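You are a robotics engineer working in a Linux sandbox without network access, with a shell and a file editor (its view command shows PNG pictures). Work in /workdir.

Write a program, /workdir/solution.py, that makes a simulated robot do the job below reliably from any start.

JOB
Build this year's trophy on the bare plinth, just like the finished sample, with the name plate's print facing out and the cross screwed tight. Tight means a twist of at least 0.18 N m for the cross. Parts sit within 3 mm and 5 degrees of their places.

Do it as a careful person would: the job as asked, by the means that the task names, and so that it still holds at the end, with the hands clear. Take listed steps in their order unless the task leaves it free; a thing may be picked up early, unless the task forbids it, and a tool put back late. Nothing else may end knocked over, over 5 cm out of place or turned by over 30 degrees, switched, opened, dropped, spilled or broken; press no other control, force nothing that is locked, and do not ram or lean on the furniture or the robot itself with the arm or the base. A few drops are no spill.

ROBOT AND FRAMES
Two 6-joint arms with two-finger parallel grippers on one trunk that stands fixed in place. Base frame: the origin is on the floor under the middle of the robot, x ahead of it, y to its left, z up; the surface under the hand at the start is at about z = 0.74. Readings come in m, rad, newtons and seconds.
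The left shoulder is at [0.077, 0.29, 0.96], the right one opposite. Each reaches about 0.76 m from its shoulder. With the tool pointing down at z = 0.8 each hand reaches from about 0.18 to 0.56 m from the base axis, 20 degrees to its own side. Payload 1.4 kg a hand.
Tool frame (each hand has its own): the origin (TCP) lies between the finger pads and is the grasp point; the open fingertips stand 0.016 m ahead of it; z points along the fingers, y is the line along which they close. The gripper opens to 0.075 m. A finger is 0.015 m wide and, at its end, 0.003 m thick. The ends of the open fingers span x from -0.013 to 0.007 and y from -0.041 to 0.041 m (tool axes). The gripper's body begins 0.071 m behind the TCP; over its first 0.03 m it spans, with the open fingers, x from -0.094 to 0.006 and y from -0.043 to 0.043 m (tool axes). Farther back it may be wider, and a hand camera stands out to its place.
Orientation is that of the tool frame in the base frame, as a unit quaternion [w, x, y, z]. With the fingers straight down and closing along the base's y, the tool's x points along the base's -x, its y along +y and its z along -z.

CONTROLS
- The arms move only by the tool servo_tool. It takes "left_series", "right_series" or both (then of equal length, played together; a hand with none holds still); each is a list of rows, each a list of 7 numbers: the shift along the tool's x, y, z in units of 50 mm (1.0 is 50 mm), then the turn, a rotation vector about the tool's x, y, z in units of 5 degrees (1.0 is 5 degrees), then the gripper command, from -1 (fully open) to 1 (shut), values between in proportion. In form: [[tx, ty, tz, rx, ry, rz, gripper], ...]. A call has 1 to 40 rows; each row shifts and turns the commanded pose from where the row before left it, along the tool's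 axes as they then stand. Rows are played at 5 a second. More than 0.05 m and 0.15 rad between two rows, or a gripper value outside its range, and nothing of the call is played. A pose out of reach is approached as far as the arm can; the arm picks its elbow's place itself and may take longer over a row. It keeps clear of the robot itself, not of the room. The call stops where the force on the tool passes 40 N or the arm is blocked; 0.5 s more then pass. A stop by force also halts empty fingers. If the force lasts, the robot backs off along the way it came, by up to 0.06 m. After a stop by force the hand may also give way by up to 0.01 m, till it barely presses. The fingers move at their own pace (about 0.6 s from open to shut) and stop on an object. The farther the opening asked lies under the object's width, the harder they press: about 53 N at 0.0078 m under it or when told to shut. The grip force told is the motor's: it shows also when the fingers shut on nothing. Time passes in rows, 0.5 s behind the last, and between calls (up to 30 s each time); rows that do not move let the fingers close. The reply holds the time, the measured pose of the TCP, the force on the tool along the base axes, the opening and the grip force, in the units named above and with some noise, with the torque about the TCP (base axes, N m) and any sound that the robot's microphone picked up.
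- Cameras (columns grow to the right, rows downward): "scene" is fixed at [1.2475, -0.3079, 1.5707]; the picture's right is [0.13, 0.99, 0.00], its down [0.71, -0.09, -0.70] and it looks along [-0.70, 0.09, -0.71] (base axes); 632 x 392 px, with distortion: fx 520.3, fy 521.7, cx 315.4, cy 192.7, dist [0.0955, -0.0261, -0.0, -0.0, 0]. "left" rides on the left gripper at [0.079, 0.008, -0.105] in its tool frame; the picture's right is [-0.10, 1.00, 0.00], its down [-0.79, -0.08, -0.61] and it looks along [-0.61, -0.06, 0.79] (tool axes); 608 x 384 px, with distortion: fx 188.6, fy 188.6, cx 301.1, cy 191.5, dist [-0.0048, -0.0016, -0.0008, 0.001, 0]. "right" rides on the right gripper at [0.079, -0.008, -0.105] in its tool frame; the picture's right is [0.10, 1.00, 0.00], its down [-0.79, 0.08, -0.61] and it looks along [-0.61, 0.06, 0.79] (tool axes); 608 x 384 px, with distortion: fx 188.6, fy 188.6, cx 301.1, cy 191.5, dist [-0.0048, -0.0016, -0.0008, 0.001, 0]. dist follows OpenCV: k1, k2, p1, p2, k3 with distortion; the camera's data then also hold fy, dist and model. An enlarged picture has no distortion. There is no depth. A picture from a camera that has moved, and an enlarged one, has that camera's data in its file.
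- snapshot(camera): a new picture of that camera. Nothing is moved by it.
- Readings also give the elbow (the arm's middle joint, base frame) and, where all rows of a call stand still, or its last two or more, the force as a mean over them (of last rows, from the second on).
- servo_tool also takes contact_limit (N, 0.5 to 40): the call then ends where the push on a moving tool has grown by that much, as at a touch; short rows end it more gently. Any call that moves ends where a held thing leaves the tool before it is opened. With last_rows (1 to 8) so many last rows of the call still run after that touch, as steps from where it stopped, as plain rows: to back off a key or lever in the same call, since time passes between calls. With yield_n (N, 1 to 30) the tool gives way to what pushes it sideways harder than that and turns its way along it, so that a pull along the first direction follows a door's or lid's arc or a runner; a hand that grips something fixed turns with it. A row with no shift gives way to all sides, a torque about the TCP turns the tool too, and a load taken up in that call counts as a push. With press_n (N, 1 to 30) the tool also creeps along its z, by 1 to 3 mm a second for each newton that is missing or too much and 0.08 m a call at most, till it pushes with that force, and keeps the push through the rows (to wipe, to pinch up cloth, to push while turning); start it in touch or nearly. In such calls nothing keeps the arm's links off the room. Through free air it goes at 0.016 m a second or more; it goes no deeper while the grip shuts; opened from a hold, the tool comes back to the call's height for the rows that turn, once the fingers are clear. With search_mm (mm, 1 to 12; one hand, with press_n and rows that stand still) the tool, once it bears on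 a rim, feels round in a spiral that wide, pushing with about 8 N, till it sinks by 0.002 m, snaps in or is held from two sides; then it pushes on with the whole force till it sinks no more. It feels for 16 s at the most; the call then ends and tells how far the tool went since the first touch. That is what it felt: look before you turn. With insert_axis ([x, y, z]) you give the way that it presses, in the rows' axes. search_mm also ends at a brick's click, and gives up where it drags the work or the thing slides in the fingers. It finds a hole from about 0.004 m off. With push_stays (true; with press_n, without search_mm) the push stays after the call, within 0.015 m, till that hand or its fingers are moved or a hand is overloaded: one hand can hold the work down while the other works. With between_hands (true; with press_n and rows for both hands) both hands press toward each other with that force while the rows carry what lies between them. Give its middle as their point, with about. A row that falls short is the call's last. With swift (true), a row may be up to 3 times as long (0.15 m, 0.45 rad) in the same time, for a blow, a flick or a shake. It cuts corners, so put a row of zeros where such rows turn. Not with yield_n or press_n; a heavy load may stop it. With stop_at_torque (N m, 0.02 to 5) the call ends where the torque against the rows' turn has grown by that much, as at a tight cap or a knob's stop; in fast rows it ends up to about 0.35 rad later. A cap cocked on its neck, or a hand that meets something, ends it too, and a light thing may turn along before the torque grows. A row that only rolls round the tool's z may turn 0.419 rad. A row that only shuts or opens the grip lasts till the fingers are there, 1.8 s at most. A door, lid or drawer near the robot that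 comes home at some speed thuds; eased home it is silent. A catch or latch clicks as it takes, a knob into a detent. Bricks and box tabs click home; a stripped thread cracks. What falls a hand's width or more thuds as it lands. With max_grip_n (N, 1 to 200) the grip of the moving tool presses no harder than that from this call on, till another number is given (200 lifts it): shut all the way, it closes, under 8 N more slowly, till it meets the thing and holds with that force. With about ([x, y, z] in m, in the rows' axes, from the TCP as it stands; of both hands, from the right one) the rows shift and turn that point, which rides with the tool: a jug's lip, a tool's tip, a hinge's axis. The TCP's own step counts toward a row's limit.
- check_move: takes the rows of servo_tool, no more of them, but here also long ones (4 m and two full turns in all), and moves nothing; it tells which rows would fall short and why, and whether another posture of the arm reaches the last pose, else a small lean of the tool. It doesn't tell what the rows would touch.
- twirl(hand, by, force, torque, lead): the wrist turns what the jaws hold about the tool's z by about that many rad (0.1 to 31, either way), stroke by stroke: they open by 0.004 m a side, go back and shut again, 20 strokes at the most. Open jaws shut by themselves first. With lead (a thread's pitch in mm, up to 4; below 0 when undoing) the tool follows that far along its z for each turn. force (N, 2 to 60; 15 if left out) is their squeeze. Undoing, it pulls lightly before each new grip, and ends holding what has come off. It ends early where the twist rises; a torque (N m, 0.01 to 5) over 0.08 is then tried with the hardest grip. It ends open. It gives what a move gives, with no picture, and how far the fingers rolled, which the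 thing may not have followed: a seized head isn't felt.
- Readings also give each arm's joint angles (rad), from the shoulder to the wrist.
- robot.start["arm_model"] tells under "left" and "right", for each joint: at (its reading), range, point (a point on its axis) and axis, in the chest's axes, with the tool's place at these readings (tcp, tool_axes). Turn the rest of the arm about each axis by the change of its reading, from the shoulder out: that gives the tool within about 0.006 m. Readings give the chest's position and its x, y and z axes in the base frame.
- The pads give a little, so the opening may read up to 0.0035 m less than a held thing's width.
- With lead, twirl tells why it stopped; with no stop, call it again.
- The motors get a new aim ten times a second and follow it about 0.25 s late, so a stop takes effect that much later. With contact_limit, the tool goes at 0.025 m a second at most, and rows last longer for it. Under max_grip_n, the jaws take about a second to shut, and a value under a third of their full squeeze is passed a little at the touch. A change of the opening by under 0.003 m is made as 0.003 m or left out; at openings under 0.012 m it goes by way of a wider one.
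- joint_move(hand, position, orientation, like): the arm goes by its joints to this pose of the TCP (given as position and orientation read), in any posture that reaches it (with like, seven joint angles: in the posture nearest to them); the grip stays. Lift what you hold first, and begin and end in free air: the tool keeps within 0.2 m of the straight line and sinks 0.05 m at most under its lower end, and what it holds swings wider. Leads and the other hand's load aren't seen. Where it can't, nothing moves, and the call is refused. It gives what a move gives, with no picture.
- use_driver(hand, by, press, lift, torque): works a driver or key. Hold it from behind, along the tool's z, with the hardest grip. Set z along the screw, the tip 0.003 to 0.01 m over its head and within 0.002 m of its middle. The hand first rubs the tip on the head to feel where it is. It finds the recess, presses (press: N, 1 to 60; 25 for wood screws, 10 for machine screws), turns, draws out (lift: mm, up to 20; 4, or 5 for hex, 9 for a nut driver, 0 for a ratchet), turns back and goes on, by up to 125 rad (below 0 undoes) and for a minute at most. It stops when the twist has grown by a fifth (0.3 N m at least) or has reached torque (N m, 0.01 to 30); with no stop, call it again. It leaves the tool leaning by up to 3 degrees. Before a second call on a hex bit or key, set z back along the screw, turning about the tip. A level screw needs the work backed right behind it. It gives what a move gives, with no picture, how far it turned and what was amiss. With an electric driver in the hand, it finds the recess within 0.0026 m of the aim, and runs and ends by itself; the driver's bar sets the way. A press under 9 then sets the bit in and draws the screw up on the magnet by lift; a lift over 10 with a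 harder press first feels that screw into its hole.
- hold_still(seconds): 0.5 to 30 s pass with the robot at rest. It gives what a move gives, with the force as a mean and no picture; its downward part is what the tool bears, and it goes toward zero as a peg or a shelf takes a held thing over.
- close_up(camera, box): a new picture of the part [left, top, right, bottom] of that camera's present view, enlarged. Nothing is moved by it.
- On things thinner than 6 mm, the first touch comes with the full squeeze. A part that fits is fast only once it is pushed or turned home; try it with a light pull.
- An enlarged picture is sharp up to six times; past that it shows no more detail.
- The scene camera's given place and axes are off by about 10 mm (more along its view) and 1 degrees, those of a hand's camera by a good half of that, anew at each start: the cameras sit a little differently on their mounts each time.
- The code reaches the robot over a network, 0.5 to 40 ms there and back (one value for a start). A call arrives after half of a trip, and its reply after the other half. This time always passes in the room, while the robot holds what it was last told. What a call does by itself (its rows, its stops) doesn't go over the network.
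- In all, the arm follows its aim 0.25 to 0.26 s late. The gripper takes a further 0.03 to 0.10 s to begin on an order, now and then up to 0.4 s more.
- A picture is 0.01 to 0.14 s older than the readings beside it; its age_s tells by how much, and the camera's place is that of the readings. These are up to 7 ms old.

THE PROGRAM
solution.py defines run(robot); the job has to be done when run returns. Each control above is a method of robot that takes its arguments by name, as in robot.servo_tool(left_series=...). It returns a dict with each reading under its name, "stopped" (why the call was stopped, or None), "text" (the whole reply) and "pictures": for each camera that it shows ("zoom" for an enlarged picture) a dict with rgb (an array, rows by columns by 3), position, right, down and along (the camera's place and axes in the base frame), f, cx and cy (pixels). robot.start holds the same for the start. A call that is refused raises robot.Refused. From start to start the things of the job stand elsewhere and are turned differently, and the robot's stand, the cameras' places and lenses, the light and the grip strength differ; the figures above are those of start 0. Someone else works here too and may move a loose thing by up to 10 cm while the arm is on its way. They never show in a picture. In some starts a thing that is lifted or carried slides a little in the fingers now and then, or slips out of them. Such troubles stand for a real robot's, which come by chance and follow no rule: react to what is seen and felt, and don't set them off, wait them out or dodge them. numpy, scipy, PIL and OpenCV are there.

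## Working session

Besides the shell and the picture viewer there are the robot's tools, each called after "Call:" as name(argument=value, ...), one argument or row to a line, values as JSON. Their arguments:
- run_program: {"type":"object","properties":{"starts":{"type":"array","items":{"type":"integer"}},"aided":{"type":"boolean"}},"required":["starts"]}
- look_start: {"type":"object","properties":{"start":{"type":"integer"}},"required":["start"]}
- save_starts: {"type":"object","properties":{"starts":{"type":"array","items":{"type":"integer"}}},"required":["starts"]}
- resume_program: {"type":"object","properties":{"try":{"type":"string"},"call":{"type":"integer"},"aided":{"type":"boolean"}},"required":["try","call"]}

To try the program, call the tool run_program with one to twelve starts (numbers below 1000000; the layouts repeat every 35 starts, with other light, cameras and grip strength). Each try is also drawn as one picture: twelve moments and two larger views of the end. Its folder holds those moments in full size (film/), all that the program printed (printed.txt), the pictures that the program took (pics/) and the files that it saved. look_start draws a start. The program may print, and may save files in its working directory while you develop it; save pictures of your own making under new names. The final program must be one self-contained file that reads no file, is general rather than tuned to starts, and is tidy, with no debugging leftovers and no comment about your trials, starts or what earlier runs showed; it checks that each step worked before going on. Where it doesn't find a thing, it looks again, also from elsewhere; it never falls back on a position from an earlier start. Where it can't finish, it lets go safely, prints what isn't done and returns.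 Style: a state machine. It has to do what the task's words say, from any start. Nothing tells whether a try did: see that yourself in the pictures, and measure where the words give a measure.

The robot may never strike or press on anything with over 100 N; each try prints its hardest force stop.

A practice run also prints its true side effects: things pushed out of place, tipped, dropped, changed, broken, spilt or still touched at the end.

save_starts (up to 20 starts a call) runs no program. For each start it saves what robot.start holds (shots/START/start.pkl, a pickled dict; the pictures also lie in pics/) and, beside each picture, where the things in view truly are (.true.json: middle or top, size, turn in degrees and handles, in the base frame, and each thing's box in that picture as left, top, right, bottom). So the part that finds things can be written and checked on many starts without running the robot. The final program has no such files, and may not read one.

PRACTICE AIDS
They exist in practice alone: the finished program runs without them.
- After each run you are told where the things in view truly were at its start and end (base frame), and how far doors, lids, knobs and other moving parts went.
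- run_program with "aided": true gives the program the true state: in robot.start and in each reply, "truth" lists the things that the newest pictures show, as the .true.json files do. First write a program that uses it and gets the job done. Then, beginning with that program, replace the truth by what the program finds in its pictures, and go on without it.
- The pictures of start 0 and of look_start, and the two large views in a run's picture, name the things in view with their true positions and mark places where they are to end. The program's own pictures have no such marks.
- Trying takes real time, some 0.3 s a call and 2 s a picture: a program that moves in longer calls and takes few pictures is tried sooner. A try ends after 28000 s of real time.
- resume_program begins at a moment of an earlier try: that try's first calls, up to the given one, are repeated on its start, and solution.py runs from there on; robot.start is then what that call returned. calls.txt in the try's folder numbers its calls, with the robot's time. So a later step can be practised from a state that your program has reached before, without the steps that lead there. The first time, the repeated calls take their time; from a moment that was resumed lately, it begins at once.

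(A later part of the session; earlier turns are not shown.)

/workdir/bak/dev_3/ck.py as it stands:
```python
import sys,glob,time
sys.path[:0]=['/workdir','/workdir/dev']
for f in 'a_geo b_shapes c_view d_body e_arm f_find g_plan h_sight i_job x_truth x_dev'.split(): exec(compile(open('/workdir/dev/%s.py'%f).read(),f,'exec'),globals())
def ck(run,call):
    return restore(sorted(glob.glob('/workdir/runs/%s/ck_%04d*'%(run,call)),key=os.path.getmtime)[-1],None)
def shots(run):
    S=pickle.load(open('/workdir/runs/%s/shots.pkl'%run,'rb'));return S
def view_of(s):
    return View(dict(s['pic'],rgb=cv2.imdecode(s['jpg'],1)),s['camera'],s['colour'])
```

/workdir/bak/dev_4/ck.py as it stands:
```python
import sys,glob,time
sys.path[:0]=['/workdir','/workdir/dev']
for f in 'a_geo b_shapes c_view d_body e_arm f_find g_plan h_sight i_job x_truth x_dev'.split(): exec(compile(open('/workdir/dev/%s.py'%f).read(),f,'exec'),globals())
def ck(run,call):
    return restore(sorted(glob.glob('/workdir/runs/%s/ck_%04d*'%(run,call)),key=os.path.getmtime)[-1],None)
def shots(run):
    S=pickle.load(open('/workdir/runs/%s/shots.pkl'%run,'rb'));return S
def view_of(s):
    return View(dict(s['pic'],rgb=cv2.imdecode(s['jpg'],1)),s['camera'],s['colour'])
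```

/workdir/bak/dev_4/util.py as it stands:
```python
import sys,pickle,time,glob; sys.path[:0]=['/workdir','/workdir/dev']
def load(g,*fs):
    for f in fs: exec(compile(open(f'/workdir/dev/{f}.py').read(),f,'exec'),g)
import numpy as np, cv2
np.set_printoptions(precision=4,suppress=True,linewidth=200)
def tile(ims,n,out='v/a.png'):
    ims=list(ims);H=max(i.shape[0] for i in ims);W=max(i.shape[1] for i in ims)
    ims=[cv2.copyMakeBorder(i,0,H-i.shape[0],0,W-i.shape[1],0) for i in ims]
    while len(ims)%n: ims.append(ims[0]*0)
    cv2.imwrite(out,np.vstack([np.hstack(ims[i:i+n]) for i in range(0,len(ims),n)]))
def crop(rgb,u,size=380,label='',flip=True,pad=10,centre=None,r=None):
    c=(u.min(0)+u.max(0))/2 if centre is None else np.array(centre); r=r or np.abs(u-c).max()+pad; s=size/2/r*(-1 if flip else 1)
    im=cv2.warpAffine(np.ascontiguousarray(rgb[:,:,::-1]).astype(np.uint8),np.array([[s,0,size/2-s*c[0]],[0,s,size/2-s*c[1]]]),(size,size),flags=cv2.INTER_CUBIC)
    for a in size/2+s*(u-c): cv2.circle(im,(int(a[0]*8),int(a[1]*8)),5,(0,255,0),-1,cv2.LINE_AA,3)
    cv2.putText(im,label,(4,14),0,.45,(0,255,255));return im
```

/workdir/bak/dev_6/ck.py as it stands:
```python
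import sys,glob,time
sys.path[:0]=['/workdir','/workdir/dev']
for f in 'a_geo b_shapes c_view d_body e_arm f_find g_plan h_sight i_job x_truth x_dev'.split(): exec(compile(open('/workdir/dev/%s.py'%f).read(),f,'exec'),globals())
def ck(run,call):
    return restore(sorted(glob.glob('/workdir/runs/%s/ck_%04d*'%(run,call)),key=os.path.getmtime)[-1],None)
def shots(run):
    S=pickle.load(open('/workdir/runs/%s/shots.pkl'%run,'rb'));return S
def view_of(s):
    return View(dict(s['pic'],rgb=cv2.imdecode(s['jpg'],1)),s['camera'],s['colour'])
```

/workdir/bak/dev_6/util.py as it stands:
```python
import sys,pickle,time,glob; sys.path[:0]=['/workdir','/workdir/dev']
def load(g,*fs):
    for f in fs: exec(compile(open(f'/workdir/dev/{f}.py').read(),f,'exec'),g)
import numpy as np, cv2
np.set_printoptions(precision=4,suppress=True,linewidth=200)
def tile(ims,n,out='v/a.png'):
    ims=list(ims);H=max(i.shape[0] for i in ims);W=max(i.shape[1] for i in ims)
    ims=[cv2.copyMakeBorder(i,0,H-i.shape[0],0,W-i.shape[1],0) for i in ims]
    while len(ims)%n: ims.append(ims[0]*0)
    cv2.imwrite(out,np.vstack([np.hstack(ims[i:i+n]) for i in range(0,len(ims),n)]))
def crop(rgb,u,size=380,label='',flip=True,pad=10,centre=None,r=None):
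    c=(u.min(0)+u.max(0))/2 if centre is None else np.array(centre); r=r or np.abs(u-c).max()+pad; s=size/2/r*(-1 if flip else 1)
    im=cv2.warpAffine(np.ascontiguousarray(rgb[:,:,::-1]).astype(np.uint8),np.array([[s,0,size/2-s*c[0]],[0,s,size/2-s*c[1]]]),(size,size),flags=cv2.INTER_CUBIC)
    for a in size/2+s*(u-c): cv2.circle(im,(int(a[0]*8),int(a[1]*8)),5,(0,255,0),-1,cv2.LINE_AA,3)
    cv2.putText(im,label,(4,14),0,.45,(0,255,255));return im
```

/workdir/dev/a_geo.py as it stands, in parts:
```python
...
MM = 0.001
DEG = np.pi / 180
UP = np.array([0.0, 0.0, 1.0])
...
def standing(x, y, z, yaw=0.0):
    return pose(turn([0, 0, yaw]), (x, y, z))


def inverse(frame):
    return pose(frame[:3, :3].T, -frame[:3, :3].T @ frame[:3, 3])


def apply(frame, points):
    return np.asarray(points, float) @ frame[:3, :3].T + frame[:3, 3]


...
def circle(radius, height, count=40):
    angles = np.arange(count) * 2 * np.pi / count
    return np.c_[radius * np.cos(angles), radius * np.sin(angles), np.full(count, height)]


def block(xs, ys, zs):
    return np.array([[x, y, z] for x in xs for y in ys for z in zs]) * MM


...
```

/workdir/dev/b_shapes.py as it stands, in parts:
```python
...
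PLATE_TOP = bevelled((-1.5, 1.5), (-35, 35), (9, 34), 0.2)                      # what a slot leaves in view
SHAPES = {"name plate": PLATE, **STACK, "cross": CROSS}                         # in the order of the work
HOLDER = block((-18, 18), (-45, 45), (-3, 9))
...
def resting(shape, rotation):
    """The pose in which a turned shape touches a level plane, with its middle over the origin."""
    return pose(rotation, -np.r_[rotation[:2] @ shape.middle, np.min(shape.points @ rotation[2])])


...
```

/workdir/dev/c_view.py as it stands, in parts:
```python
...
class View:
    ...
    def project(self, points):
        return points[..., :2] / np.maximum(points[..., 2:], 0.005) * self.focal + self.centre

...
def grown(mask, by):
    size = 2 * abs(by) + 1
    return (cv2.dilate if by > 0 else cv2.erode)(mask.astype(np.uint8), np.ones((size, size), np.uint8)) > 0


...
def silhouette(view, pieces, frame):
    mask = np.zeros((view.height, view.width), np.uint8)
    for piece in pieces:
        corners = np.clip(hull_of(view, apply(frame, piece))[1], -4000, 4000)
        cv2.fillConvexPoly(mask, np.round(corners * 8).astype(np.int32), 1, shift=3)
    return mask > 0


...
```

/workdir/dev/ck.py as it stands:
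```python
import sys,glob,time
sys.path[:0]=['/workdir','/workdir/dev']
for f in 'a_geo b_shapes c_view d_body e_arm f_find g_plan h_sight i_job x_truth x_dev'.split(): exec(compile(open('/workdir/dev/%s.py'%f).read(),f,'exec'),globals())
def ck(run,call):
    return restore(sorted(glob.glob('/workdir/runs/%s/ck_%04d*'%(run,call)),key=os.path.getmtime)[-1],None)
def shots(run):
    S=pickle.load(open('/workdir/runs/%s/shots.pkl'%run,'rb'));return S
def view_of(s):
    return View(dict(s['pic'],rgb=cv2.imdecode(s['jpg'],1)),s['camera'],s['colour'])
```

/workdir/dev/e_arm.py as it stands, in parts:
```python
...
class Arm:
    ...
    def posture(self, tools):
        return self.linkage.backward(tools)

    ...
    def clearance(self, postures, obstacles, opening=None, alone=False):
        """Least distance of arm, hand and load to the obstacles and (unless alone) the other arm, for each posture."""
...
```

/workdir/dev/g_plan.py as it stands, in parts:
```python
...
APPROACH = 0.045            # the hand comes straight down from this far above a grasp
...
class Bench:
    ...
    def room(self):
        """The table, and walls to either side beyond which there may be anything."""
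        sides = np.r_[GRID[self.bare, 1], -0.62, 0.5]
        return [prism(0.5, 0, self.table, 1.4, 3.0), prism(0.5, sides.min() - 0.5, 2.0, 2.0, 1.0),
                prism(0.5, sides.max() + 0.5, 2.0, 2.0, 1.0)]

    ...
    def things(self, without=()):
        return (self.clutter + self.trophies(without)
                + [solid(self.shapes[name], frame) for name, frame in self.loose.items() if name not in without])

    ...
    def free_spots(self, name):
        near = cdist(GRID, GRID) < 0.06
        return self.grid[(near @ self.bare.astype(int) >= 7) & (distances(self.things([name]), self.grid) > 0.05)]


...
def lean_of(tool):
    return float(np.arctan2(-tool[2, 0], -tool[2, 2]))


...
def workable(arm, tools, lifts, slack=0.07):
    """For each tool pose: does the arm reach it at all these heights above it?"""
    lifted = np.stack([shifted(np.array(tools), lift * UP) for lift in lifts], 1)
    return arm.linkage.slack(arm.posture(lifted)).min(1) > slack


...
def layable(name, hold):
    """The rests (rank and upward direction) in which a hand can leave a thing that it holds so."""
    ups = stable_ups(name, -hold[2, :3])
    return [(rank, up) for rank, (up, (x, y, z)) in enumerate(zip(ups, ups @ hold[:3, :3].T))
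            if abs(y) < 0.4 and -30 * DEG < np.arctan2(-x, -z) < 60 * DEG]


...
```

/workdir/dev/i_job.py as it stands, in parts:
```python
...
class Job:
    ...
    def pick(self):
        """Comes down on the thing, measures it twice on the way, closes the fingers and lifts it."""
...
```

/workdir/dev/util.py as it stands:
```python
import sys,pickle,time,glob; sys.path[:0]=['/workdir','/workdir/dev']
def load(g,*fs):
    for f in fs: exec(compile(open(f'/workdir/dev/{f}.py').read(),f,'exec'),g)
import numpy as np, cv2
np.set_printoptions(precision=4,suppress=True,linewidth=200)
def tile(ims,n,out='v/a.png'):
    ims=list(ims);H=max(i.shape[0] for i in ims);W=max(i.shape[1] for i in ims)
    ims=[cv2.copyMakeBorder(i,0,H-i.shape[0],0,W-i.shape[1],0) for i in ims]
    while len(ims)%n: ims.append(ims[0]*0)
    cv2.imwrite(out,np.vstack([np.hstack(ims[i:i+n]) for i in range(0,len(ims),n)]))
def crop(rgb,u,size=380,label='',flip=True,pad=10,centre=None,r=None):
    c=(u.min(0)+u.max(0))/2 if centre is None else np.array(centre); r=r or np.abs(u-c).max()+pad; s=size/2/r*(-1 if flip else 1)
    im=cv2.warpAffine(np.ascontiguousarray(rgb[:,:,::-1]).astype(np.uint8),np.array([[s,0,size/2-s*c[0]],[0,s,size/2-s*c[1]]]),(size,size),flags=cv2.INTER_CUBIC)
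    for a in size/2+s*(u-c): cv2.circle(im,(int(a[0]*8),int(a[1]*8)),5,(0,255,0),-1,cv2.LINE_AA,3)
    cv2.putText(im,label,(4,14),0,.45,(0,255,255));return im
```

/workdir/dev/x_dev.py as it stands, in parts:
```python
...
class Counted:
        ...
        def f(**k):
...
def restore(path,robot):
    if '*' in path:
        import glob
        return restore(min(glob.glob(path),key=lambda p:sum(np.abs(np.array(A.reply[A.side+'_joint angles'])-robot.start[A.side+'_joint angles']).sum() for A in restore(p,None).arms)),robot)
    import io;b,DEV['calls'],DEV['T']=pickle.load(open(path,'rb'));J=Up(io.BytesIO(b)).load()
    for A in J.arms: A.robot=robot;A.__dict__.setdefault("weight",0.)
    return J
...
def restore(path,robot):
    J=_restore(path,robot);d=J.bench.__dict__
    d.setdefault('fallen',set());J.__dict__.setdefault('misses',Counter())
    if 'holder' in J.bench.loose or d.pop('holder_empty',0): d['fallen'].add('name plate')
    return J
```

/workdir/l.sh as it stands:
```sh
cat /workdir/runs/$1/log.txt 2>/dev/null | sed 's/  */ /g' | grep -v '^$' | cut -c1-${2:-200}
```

View /workdir/v/a.png

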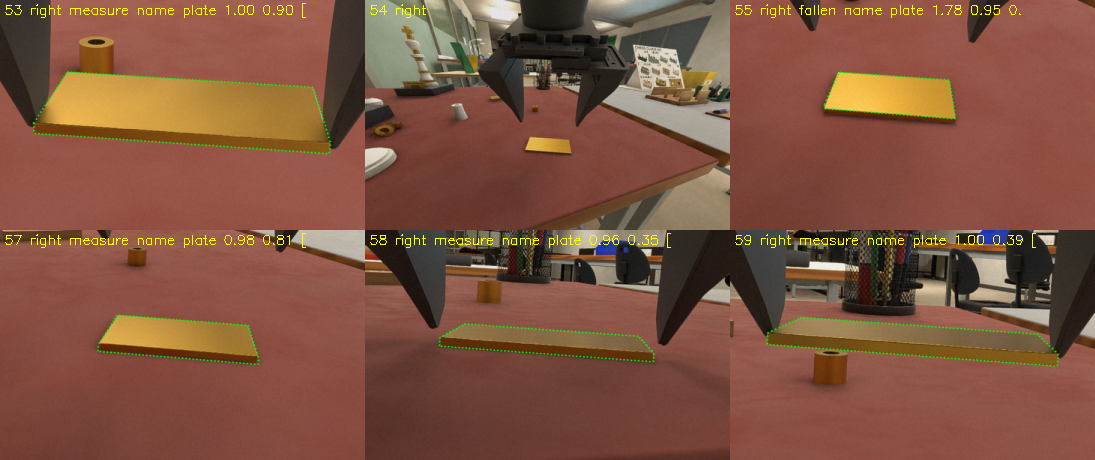

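```bash
cd /workdir && ls runs/046_start29/ck* | tail -12 | xargs -n1 basename | tr '\n' ' '; cat > dev/t62.py <<'E'
from ck import *
for run in ('046_start29','046_start36','046_start49'):
    J=restore(sorted(glob.glob('runs/%s/ck_*SET_DOWN*'%run))[-1],None);A=J.arm;B=J.bench;n=J.name;h=J.hold
    print(run,A.side,'hold',h[:3,:3].round(2).tolist(),h[:3,3]/MM,len(B.free_spots(n)),layable(n,h))
    for _,up in layable(n,h):
        rest=resting(SHAPES[n], Rotation.align_vectors([UP], [up])[0].as_matrix())
        frames = np.array([standing(*spot, yaw) @ rest for spot in B.free_spots(n) for yaw in np.arange(0, 360, 20) * DEG]).reshape(-1, 4, 4)
        frames = frames[workable(A, frames @ inverse(h), (0, APPROACH), 0.12)]
        q=A.posture(frames @ inverse(h));g=A.clearance(q, B.things([n]) + B.room()[1:], .075, True);f=A.clearance(q, B.room()[:1], .075, True)
        print(up,len(frames),lean_of(rest@inverse(h))/DEG,(g>.015).sum(),f.max() if len(f) else 0)
E
OMP_NUM_THREADS=1 python3 dev/t62.py; f(){ echo "--- $1"; sh l.sh 046_start$1 170 | awk '/closed/{c++} c>=1' | grep  "pick\|relay\|truth\|TROUBLE\|closed" | head -${2:-40}; }; f 36; f 49; f 39 14; f 52 30
```

```text
ck_0204_SET_DOWN_name_plate.pkl ck_0208_RECOVER_name_plate.pkl ck_0208_SET_DOWN_name_plate.pkl ck_0212_ROUTE_name_plate.pkl ck_0213_RECOVER_name_plate.pkl ck_0213_SET_DOWN_name_plate.pkl ck_0217_ROUTE_name_plate.pkl ck_0218_RECOVER_name_plate.pkl ck_0218_SET_DOWN_name_plate.pkl ck_0222_ROUTE_name_plate.pkl ck_0223_RECOVER_name_plate.pkl ck_0223_SET_DOWN_name_plate.pkl 046_start29 right hold [[-0.86, -0.01, 0.52], [-0.0, 1.0, 0.01], [-0.52, 0.01, -0.86]] [-12.07  -2.03  48.28] 178 [(2, array([1., 0., 0.]))]
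[1. 0. 0.] 645 58.78392578175938 324 -0.01176973385405132
046_start36 left hold [[0.86, 0.01, 0.52], [0.0, -1.0, 0.01], [0.52, -0.01, -0.86]] [-6.9  -1.9  41.72] 250 [(1, array([-1.,  0.,  0.]))]
[-1.  0.  0.] 762 58.98327395598032 318 -0.011400962053828886
046_start49 left hold [[0.84, 0.01, 0.54], [-0.0, -1.0, 0.02], [0.54, -0.02, -0.84]] [-5.48 -0.65 40.1 ] 239 [(1, array([-1.,  0.,  0.]))]
[-1.  0.  0.] 789 57.25143539887264 359 -0.0053228180032230815
--- 36
117[45] closed 2.50 3.37
130[52] TROUBLE the name plate is not seen in the hand
 truth [([0.566, -0.294, 0.748], -97.0, 112)]
146[54] pick name plate right 12.00 -7.66 35.78 0.07 up [-0.93 -0. -0.38] at [ 0.55 -0.3 0.75] pad [-2.56 -0. 28.96]
157[57] closed 69.10 70.05
160[58] relay [0.35 0.11 0.74] 33.79 140.05
 truth [([0.337, 0.12, 0.741], 50.0, 90)]
174[62] pick name plate left 30.00 -40.06 31.80 0.07 up [-1. 0. -0.] at [0.35 0.1 0.74] pad [-4.78 0. 24. ]
188[65] closed 68.80 70.07
195[70] relay [0.44 0.45 0.74] 55.21 21.80
 truth [([0.411, 0.441, 0.741], 112.0, 90)]
216[77] pick name plate left 39.00 21.74 31.52 0.07 up [-1. -0. 0.] at [0.43 0.45 0.74] pad [-4.92 -0. 24. ]
228[80] closed 68.80 70.15
233[83] relay [0.44 0.45 0.74] 49.78 19.44
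236[84] TROUBLE the name plate sits otherwise in the hand than it seemed
 truth [([0.408, 0.439, 0.784], 110.0, 100)]
243[85] relay [0.44 0.45 0.74] 49.68 19.12
 truth [([0.409, 0.439, 0.741], 110.0, 90)]
265[91] pick name plate left 42.00 18.60 31.45 0.07 up [-1. 0. 0.] at [0.43 0.44 0.74] pad [-4.94 0. 24. ]
280[94] closed 68.80 70.02
285[97] relay [0.44 0.45 0.74] 53.62 18.02
 truth [([0.412, 0.441, 0.741], 108.0, 90)]
306[103] pick name plate left 42.00 17.67 31.48 0.07 up [-1. 0. 0.] at [0.43 0.45 0.74] pad [-4.94 0. 24. ]
328[106] TROUBLE the left hand is held back by something
 truth [([0.433, 0.379, 0.741], 107.0, 90)]
335[106] pick name plate left 45.00 17.73 31.49 0.07 up [-1. 0. -0.] at [0.43 0.45 0.74] pad [-4.95 0. 24. ]
351[113] pick name plate left 42.00 16.23 31.50 0.07 up [-1. 0. 0.] at [0.46 0.38 0.74] pad [-4.94 0. 24. ]
364[116] closed 69.10 70.02
369[119] relay [0.44 0.45 0.74] 53.70 18.08
 truth [([0.411, 0.439, 0.741], 109.0, 90)]
390[125] pick name plate left 48.00 17.67 31.26 0.07 up [-1. 0. 0.] at [0.43 0.44 0.74] pad [-4.94 0. 24. ]
403[128] closed 69.10 70.02
408[131] TROUBLE there is no free place to put the name plate
 truth [([0.413, 0.441, 0.788], 108.0, 90)]
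415[132] TROUBLE there is no free place to put the name plate
 truth [([0.413, 0.441, 0.817], 108.0, 90)]
420[133] TROUBLE there is no free place to put the name plate
 truth [([0.414, 0.442, 0.848], 108.0, 90)]
425[134] TROUBLE there is no free place to put the name plate
--- 49
134[48] closed 2.30 3.23
147[55] TROUBLE the name plate is not seen in the hand
 truth [([0.385, -0.267, 0.741], -118.0, 90)]
163[57] pick name plate right -12.00 -28.50 32.93 0.07 up [-1. -0. 0.] at [ 0.37 -0.26 0.74] pad [-5.19 -0. 24. ]
175[60] closed 69.00 70.03
176[60] TROUBLE the right arm was stopped (stopped in row 8 (right hand): the held thing left the tool; the commanded pose is now the measured one)
 truth [([0.387, -0.272, 0.741], -123.0, 90)]
198[66] pick name plate right -21.00 -33.10 32.71 0.07 up [-1. -0. 0.] at [ 0.37 -0.26 0.74] pad [-6.31 -0. 24. ]
212[69] closed 69.00 70.08
215[70] relay [0.44 0.07 0.74] -18.36 159.93
 truth [([0.426, 0.074, 0.741], 70.0, 90)]
229[73] pick name plate left 39.00 -20.00 31.84 0.07 up [-1. 0. -0.] at [0.44 0.07 0.74] pad [-4.92 0. 24. ]
254[85] pick name plate left 36.00 -19.90 32.20 0.07 up [-1. 0. 0.] at [0.44 0.07 0.74] pad [-4.89 0. 24. ]
272[94] pick name plate left 39.00 -19.93 31.92 0.07 up [-1. 0. 0.] at [0.44 0.07 0.74] pad [-4.92 0. 24. ]
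289[102] pick name plate left 30.00 -19.88 32.33 0.07 up [-1. -0. 0.] at [0.44 0.08 0.74] pad [-4.78 -0. 24. ]
306[110] pick name plate left 36.00 -19.88 32.21 0.07 up [-1. 0. 0.] at [0.44 0.07 0.74] pad [-4.89 0. 24. ]
324[119] pick name plate left 39.00 -19.58 31.83 0.07 up [-1. -0. 0.] at [0.44 0.07 0.74] pad [-4.92 -0. 24. ]
349[131] pick name plate left 39.00 -19.97 32.15 0.07 up [-1. 0. 0.] at [0.44 0.08 0.74] pad [-4.92 0. 24. ]
373[142] pick name plate left 36.00 -19.87 32.08 0.07 up [-1. 0. 0.] at [0.44 0.07 0.74] pad [-4.89 0. 24. ]
423[169] pick name plate left 30.00 -20.03 32.44 0.07 up [-1. 0. 0.] at [0.44 0.08 0.74] pad [-4.78 0. 24. ]
439[172] closed 69.00 70.05
446[177] TROUBLE there is no free place to put the name plate
 truth [([0.425, 0.075, 0.785], 70.0, 90)]
452[177] TROUBLE there is no free place to put the name plate
 truth [([0.426, 0.074, 0.816], 70.0, 90)]
457[178] TROUBLE there is no free place to put the name plate
 truth [([0.426, 0.074, 0.846], 70.0, 90)]
462[179] TROUBLE there is no free place to put the name plate
 truth [([0.427, 0.073, 0.875], 70.0, 90)]
467[180] TROUBLE there is no free place to put the name plate
--- 39
138[44] closed 69.10 70.05
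151[51] TROUBLE the name plate is not seen in the hand
 truth [([0.567, -0.238, 0.748], -68.0, 113)]
235[81] TROUBLE the name plate was not found
 truth [([0.567, -0.238, 0.748], -68.0, 113)]
254[87] TROUBLE the name plate is not in its place
 truth [([0.567, -0.238, 0.748], -68.0, 113)]
290[98] pick name plate right 18.00 22.13 36.92 0.07 up [-0.93 0.03 -0.35] at [ 0.55 -0.24 0.75] pad [-1.89 0.07 29.29]
302[101] closed 69.10 70.10
305[102] relay [ 0.31 -0.09 0.74] 38.93 120.05
 truth [([0.302, -0.086, 0.741], 31.0, 90)]
318[105] pick name plate left 36.00 -60.15 31.85 0.07 up [-1. -0. -0.] at [ 0.31 -0.1 0.74] pad [-4.89 -0. 24. ]
335[113] pick name plate left 48.00 -59.68 31.71 0.07 up [-1. 0. -0.] at [ 0.37 -0.08 0.74] pad [-4.94 0. 24. ]
351[120] pick name plate left 45.00 -60.04 31.73 0.07 up [-1. -0. -0.] at [ 0.37 -0.08 0.74] pad [-4.95 -0. 24. ]
--- 52
114[42] closed 2.40 3.11
125[49] TROUBLE the name plate is not seen in the hand
 truth [([0.226, -0.238, 0.741], 44.0, 90)]
147[55] TROUBLE the name plate is not in its place
 truth [([0.226, -0.238, 0.741], 44.0, 90)]
181[64] pick name plate right -9.00 44.47 34.81 0.05 up [-1. -0. -0.] at [ 0.23 -0.25 0.74] pad [-4.79 -0. 17. ]
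193[67] closed 33.00 34.05
196[68] relay [ 0.44 -0.45 0.74] -8.77 69.95
 truth [([0.426, -0.437, 0.741], 70.0, 90)]
209[71] pick name plate right 42.00 -20.19 31.61 0.07 up [-1. 0. 0.] at [ 0.43 -0.45 0.74] pad [-4.94 0. 24. ]
293[102] TROUBLE the name plate was not found
 truth [([0.426, -0.437, 0.741], 70.0, 90)]
312[108] TROUBLE the name plate is not in its place
 truth [([0.426, -0.437, 0.741], 70.0, 90)]
386[133] TROUBLE the name plate was not found
 truth [([0.426, -0.437, 0.741], 70.0, 90)]
407[139] TROUBLE the name plate is not in its place
 truth [([0.426, -0.437, 0.741], 70.0, 90)]
493[166] TROUBLE the name plate was not found
```

```bash
cd /workdir
f(){ echo "--- $1"; sh l.sh 046_start$1 150 | sed -n "$2" | grep -v "settle\|plinth\|watch" | head -${3:-40}; }; f 49 '/^229/,/^272/p' 24; f 35 '/^140.50/,$p' 26;  f 52 '/^209/,$p' 24; f 39 '/^151/,$p' 24; f 53 '/TROUBLE/,$p' 24
```

```text
--- 49
229[73] fallen name plate 1.93 1.00 0.18 [1.93, 1.93, 1.93, 1.75, 1.93, 1.69, 1.75, 1.7, 1.01, 0.9, 0.88, 0.82] [0.44 0.07 0.74] [-1. 0.01 -0.06]
229[73] print 2500.98 -1.00 0.31 0.00 1.0
229[73] == CHOOSE name plate
229[73] == PICK name plate
229[73] pick name plate left 39.00 -20.00 31.84 0.07 up [-1. 0. -0.] at [0.44 0.07 0.74] pad [-4.92 0. 24. ]
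235[74] gone name plate
240[79] identify [('holder', 0.3), ('cross', 0.18)]
240[79] clutter [0.42 0.08 0.78 0.04 0.02 1.22 0. ]
240[79] == CHOOSE name plate
247[82] identify [('holder', 0.28), ('medium ring', 0.28)]
247[82] clutter [0.42 0.08 0.83 0.04 0.03 1.22 0. ]
248[83] identify [('round foot', 0.22)]
248[83] clutter [0.61 0.24 0.83 0.06 0.04 1.57 0. ]
248[83] survey left [0.2 0.2 1.12] 1205.00 11 [[0.4162644173055563, 0.08164704768429176], [0.5999968312220448, 0.24142240397300824]]
254[85] fallen name plate 1.90 1.00 0.12 [1.9, 1.9, 1.89, 1.9, 1.41, 1.9, 1.9, 1.4, 0.75, 0.76, 0.75, 0.65] [0.4 0.09 0.74] [-1. -0.01 -0. ]
254[85] print 1913.34 -1.00 0.00 0.32 1.0
254[85] survey right [ 0.24 -0.14 1.12] 279.85 12 
254[85] == PICK name plate
254[85] pick name plate left 36.00 -19.90 32.20 0.07 up [-1. 0. 0.] at [0.44 0.07 0.74] pad [-4.89 0. 24. ]
260[86] gone name plate
265[91] identify [('holder', 0.3), ('cross', 0.2)]
265[91] clutter [0.42 0.08 0.78 0.04 0.02 1.23 0. ]
265[91] == CHOOSE name plate
271[93] fallen name plate 1.87 1.00 0.31 [1.85, 1.82, 1.67, 1.72, 1.83, 1.87, 1.41, 1.4, 1.4, 1.4, 0.79, 1.33] [0.4 0.09 0.74] [-1. -0. -0.03]
--- 35
140[50] == CHOOSE name plate
147[51] survey right [ 0.3 -0.26 1.12] 1245.00 11 
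150[52] survey right [ 0.31 -0.25 1.14] 176.15 11 
155[53] survey left [0.21 0.28 1.13] 94.55 11 
159[55] identify [('round foot', 0.25)]
159[55] clutter [0.78 0.25 0.83 0.06 0.04 1.53 0. ]
159[55] survey left [0.38 0.32 1.12] 65.55 11 [[0.7668058776252835, 0.25606919525131777]]
164[56] survey right [ 0.19 -0.2 1.11] 53.36 11 
170[60] survey right [ 0.4 -0.29 1.12] 42.72 11 
176[62] identify [('round foot', 0.2)]
176[62] clutter [0.78 0.26 0.82 0.06 0.04 1.52 0. ]
176[62] survey left [0.39 0.26 1.13] 37.17 11 [[0.7687322161993035, 0.2618014834766575]]
183[65] survey right [ 0.27 -0.1 1.08] 25.02 11 
188[68] survey right [ 0.19 -0.33 1.11] 18.59 11 
193[69] survey left [0.15 0.38 1.12] 18.35 11 
197[71] identify [('round foot', 0.27)]
197[71] clutter [0.78 0.26 0.82 0.06 0.04 1.54 0. ]
197[71] survey left [0.38 0.27 1.12] 10.12 11 [[0.7689171374175503, 0.25564629295673463]]
200[72] survey left [0.3 0.06 1.1 ] 9.99 11 
206[74] fallen name plate 1.25 0.77 0.38 [1.25] [ 0.56 -0.29 0.78] [-0.59 0.81 0.01]
206[74] print 23.34 1.00 0.00 0.00 1.0
207[75] fallen name plate 1.32 0.83 0.44 [1.27, 1.26, 1.32] [ 0.56 -0.3 0.78] [-0.59 0.8 -0.1 ]
207[75] print 19.53 1.00 0.00 0.00 1.0
207[75] survey right [ 0.3 -0.3 1.13] 5.50 11 
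212[76] survey left [0.17 0.29 1.09] 4.86 11 
212[76] TROUBLE the name plate was not found
--- 52
209[71] fallen name plate 1.75 1.00 0.10 [1.41, 1.75, 1.75, 1.64, 1.59, 1.47, 1.52, 1.37, 1.46, 0.66, 0.66, 0.68] [ 0.43 -0.45 0.74] [-1. 0.01 0.01]
209[71] print 2548.59 -1.00 0.22 0.00 1.0
209[71] == CHOOSE name plate
209[71] == PICK name plate
209[71] pick name plate right 42.00 -20.19 31.61 0.07 up [-1. 0. 0.] at [ 0.43 -0.45 0.74] pad [-4.94 0. 24. ]
213[72] gone name plate
214[73] identify [('cross', 0.35), ('holder', 0.26)]
214[73] clutter [ 0.42 -0.44 0.77 0.04 0.03 1.22 0. ]
214[73] == CHOOSE name plate
220[75] identify [('large ring', 0.17)]
220[75] clutter [ 0.42 -0.44 0.83 0.04 0.03 1.21 0. ]
220[75] survey right [ 0.2 -0.33 1.1 ] 1269.00 11 [[0.4432466460967346, -0.6280294488552163], [0.41340756358617325, -0.4360074598983179]]
224[77] identify [('large ring', 0.16)]
224[77] clutter [ 0.42 -0.44 0.82 0.04 0.03 1.23 0. ]
224[77] survey right [ 0.18 -0.38 1.07] 119.00 11 [[0.41283708197049057, -0.43959850515003535]]
230[79] identify [('round foot', 0.29)]
230[79] clutter [0.61 0.27 0.84 0.04 0.07 0. 0. ]
230[79] survey left [0.22 0.36 1.13] 111.60 11 [[0.5953965061217086, 0.281182355204627]]
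235[80] survey right [ 0.37 -0.21 1.12] 74.16 11 
241[82] identify [('round foot', 0.11)]
241[82] clutter [0.59 0.28 0.87 0.03 0.06 0. 0. ]
241[82] survey left [0.38 0.38 1.11] 58.10 11 [[0.5862992239364515, 0.28344163902241715]]
245[84] identify [('round foot', 0.25)]
245[84] clutter [0.61 0.28 0.83 0.06 0.04 1.56 0. ]
--- 39
151[51] measure name plate 0.00 0.00 [-0. 0. 0. 0. 0. 0.]
151[51] TROUBLE the name plate is not seen in the hand
151[51] == RECOVER name plate
 truth [([0.567, -0.238, 0.748], -68.0, 113)]
159[51] == CHOOSE name plate
166[52] survey right [ 0.29 -0.28 1.13] 1280.00 11 
170[54] fallen name plate 1.47 0.97 0.15 [1.03, 1.02, 0.91, 0.98, 1.47, 0.94, 0.93] [ 0.58 -0.23 0.74] [-0.94 -0.05 0.34]
170[54] print 873.36 -1.00 0.00 0.05 1.0
172[56] survey right [ 0.19 -0.17 1.12] 121.55 11 
178[58] clutter [0.61 0. 0.78 0.01 0.02 1.48 0. ]
178[58] survey left [0.24 0.18 1.14] 96.60 11 [[0.6013089295413347, 0.00549204719423535]]
182[60] identify [('round foot', 0.26)]
182[60] clutter [0.66 0.39 0.85 0.04 0.07 0.01 0. ]
182[60] survey left [0.3 0.25 1.13] 63.80 11 [[0.6508292476925452, 0.3825437177417844]]
186[62] identify [('round foot', 0.29)]
186[62] clutter [0.66 0.38 0.83 0.06 0.03 1.56 0. ]
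186[62] survey left [0.33 0.37 1.14] 55.95 11 [[0.6491542348333816, 0.38401103493011907]]
193[65] survey right [ 0.31 -0.32 1.12] 48.55 11 
197[67] identify [('cross', 0.57), ('medium ring', 0.45)]
198[68] identify [('neck', 0.59), ('small ring', 0.5)]
198[68] clutter [ 0.85 -0.43 0.8 0.01 0.04 1.36 0. ]
198[68] survey right [ 0.41 -0.35 1.11] 33.54 11 [[0.8116956348600125, -0.40256095645790224], [0.8402069484718674, -0.4300887810518379]]
204[70] identify [('round foot', 0.15)]
204[70] clutter [0.66 0.39 0.87 0.06 0.03 1.56 0. ]
--- 53
136[50] TROUBLE the name plate is not seen in the hand
136[50] == RECOVER name plate
 truth [([0.54, -0.466, 0.769], -57.0, 0)]
144[50] == CHOOSE name plate
152[52] fallen name plate 1.85 1.00 0.22 [1.85, 1.82, 1.85, 1.85, 1.84, 1.79, 1.19, 1.03, 1.2, 0.99, 0.96, 1.04] [ 0.53 -0.48 0.74] [-0.01 0.02 1. ]
152[52] print 401.12 1.00 0.00 0.00 1.0
152[52] survey right [ 0.3 -0.28 1.12] 1189.00 11 
156[54] fallen name plate 1.91 1.00 0.21 [1.91, 1.9, 1.9, 1.88, 1.91, 1.91, 0.76, 0.95, 0.92, 0.73, 1.52] [ 0.53 -0.48 0.74] [-0.01 0.02 1. ]
156[54] print 517.71 1.00 0.07 0.00 1.0
156[54] survey right [ 0.24 -0.29 1.14] 123.15 11 
161[55] survey left [0.27 0.25 1.13] 113.00 11 
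167[57] fallen name plate 1.87 0.99 0.17 [1.86, 1.87, 1.74, 1.74, 1.87, 1.8, 1.39, 1.28, 1.1, 0.93, 0.94, 1.01] [ 0.52 -0.47 0.75] [0. 0. 1.]
167[57] print 339.01 -1.00 0.01 0.00 1.0
167[57] survey right [ 0.35 -0.35 1.12] 58.08 11 
170[58] survey right [ 0.17 -0.13 1.11] 55.54 11 
176[60] identify [('round foot', 0.22)]
176[60] clutter [0.76 0.16 0.84 0.07 0.04 1.56 0. ]
176[60] survey left [0.38 0.27 1.1 ] 48.40 11 [[0.7457788783086019, 0.16952000816417112]]
179[61] survey left [0.26 0.13 1.06] 32.16 11 
183[63] identify [('round foot', 0.18)]
183[63] clutter [0.75 0.16 0.84 0.06 0.04 1.54 0. ]
183[63] survey left [0.42 0.26 1.09] 28.98 11 [[0.7438904642159794, 0.17177031403430376]]
189[65] fallen name plate 1.89 1.00 0.14 [1.87, 1.87, 1.89, 1.87, 1.85, 1.89, 0.89, 0.94, 1.55, 1.27, 1.15] [ 0.53 -0.48 0.74] [-0.01 0.01 1. ]
189[65] print 704.98 1.00 0.03 0.00 1.0
```

```bash
cd /workdir && cat > dev/t63.py <<'E'
from ck import *
from util import tile,crop
ims=[]
for run,i,c in (('49',74,(.426,.074)),('52',72,(.426,-.437)),('52',75,(.426,-.437)),('52',77,(.426,-.437)),('35',51,(.606,-.27)),('35',59,(.606,-.27)),('35',74,(.606,-.27)),('39',52,(.567,-.238)),('39',54,(.567,-.238)),('53',54,(.54,-.466))):
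    v=view_of(shots('046_start'+run)[i]);p=np.r_[c,.745]+block((-45,45),(-45,45),(0,));u=v.project(apply(inverse(v.camera),p))
    ims.append(np.vstack([crop(v.rgb,u,200,run+' %d'%i,pad=0),crop(np.dstack([v.maps['gold'],v.maps['yellow'],v.maps['white']])*255,u,200,pad=0)]))
tile(ims,5)
E
OMP_NUM_THREADS=1 python3 dev/t63.py
```

```text
(no output)
```

View /workdir/v/a.png

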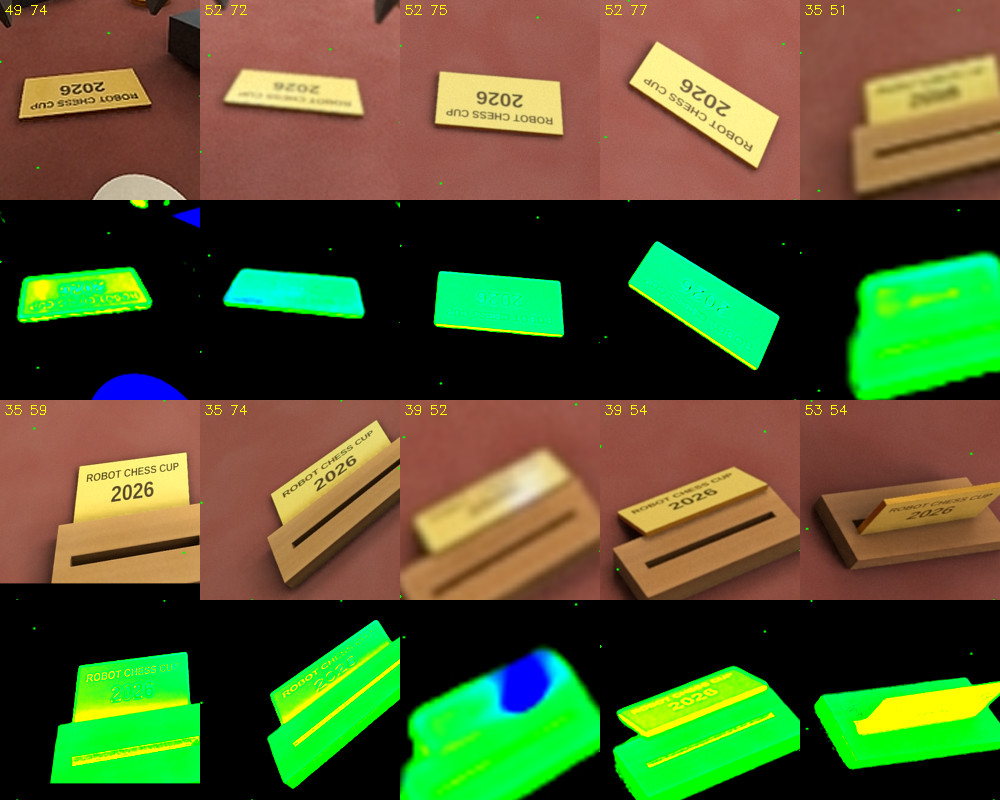

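```bash
cd /workdir && cat > dev/t64.py <<'E'
from ck import *
def gb(v):
    logs=np.log(cv2.GaussianBlur(v.rgb,(0,0),.9)+6);return logs[...,1]-logs[...,0]-v.table_colour[0],logs[...,2]-logs[...,1]-v.table_colour[1]
W=[];P=[];Bq=[]
for r in sorted(glob.glob('runs/04[456]_start*')):
    S=pickle.load(open(r+'/shots.pkl','rb'));w=[];p=[]
    for s in S:
        for (pcs,G),t in zip(s['fits'],s['notes']):
            if len(pcs)==2 and 'name plate' in t[:28] and len(w)<2:
                v=view_of(s);g,b=gb(v);m=grown(silhouette(v,[HOLDER],G),-4)&~grown(silhouette(v,[PLATE_TOP],G),8)
                if m.sum()>300: w.append(np.c_[g[m],-b[m]][::7])
            if len(pcs)==1 and t.startswith(('measure name plate 0.9','measure name plate 1.0','fallen name plate 1.8','fallen name plate 1.9')):
                v=view_of(s);g,b=gb(v);m=grown(silhouette(v,pcs,G),-3)
                if m.sum()>200: P.append((r[5:],np.median(g[m]),np.median(-b[m])))
    if w:
        w=np.vstack(w);W.append(w);print(r[5:],np.median(w,0),np.percentile(w.sum(1),(50,90,98)),end=' | ')
im=np.zeros((500,700,3),np.uint8)
for g,b in np.vstack(W)[::5]: cv2.circle(im,(int(b*400+100),int(450-g*500)),1,(0,0,255),-1)
for r,g,b in P: cv2.circle(im,(int(b*400+100),int(450-g*500)),2,(0,255,255),-1)
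for k in np.arange(0,1.5,.2): cv2.putText(im,'%.1f'%k,(int(k*400+100),490),0,.4,(255,255,255));cv2.putText(im,'%.1f'%k,(5,int(450-k*500)),0,.4,(255,255,255))
cv2.imwrite('v/a.png',im)
E
OMP_NUM_THREADS=1 python3 dev/t64.py | cut -c1-1500
```

```text
044_start13 [0.19 0.35] [0.55 0.6  0.63] | 044_start16 [0.19 0.39] [0.56 0.61 0.65] | 044_start18 [0.19 0.36] [0.55 0.6  0.62] | 044_start19 [0.17 0.39] [0.56 0.6  0.63] | 044_start20 [0.18 0.35] [0.55 0.61 0.62] | 044_start21 [0.18 0.38] [0.56 0.62 0.65] | 044_start22 [0.2  0.38] [0.58 0.63 0.67] | 044_start23 [0.18 0.39] [0.56 0.62 0.65] | 044_start24 [0.18 0.38] [0.56 0.61 0.64] | 044_start25 [0.18 0.38] [0.55 0.6  0.62] | 044_start26 [0.16 0.4 ] [0.56 0.6  0.62] | 044_start28 [0.17 0.39] [0.56 0.61 0.64] | 045_start29 [0.19 0.37] [0.56 0.61 0.63] | 045_start30 [0.19 0.35] [0.55 0.62 0.64] | 045_start32 [0.19 0.38] [0.57 0.61 0.64] | 045_start33 [0.19 0.39] [0.57 0.62 0.64] | 045_start34 [0.2  0.35] [0.55 0.61 0.65] | 045_start35 [0.19 0.38] [0.59 0.61 0.63] | 045_start36 [0.21 0.36] [0.57 0.61 0.63] | 045_start38 [0.17 0.38] [0.54 0.59 0.63] | 045_start39 [0.2  0.36] [0.57 0.62 0.64] | 045_start44 [0.17 0.38] [0.56 0.6  0.61] | 045_start47 [0.18 0.37] [0.56 0.6  0.62] | 045_start53 [0.19 0.36] [0.55 0.6  0.64] | 046_start29 [0.19 0.37] [0.56 0.61 0.64] | 046_start30 [0.2  0.37] [0.59 0.63 0.64] | 046_start32 [0.18 0.38] [0.56 0.61 0.63] | 046_start34 [0.2  0.35] [0.54 0.61 0.64] | 046_start35 [0.19 0.38] [0.59 0.61 0.63] | 046_start36 [0.21 0.36] [0.57 0.61 0.62] | 046_start38 [0.16 0.38] [0.54 0.59 0.62] | 046_start39 [0.2  0.36] [0.57 0.62 0.65] | 046_start47 [0.18 0.37] [0.56 0.6  0.62] | 046_start49 [0.22 0.36] [0.58 0.62 0.64] | 046_start52 [0.21 0.35] [0.56 0.6  0.6
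```

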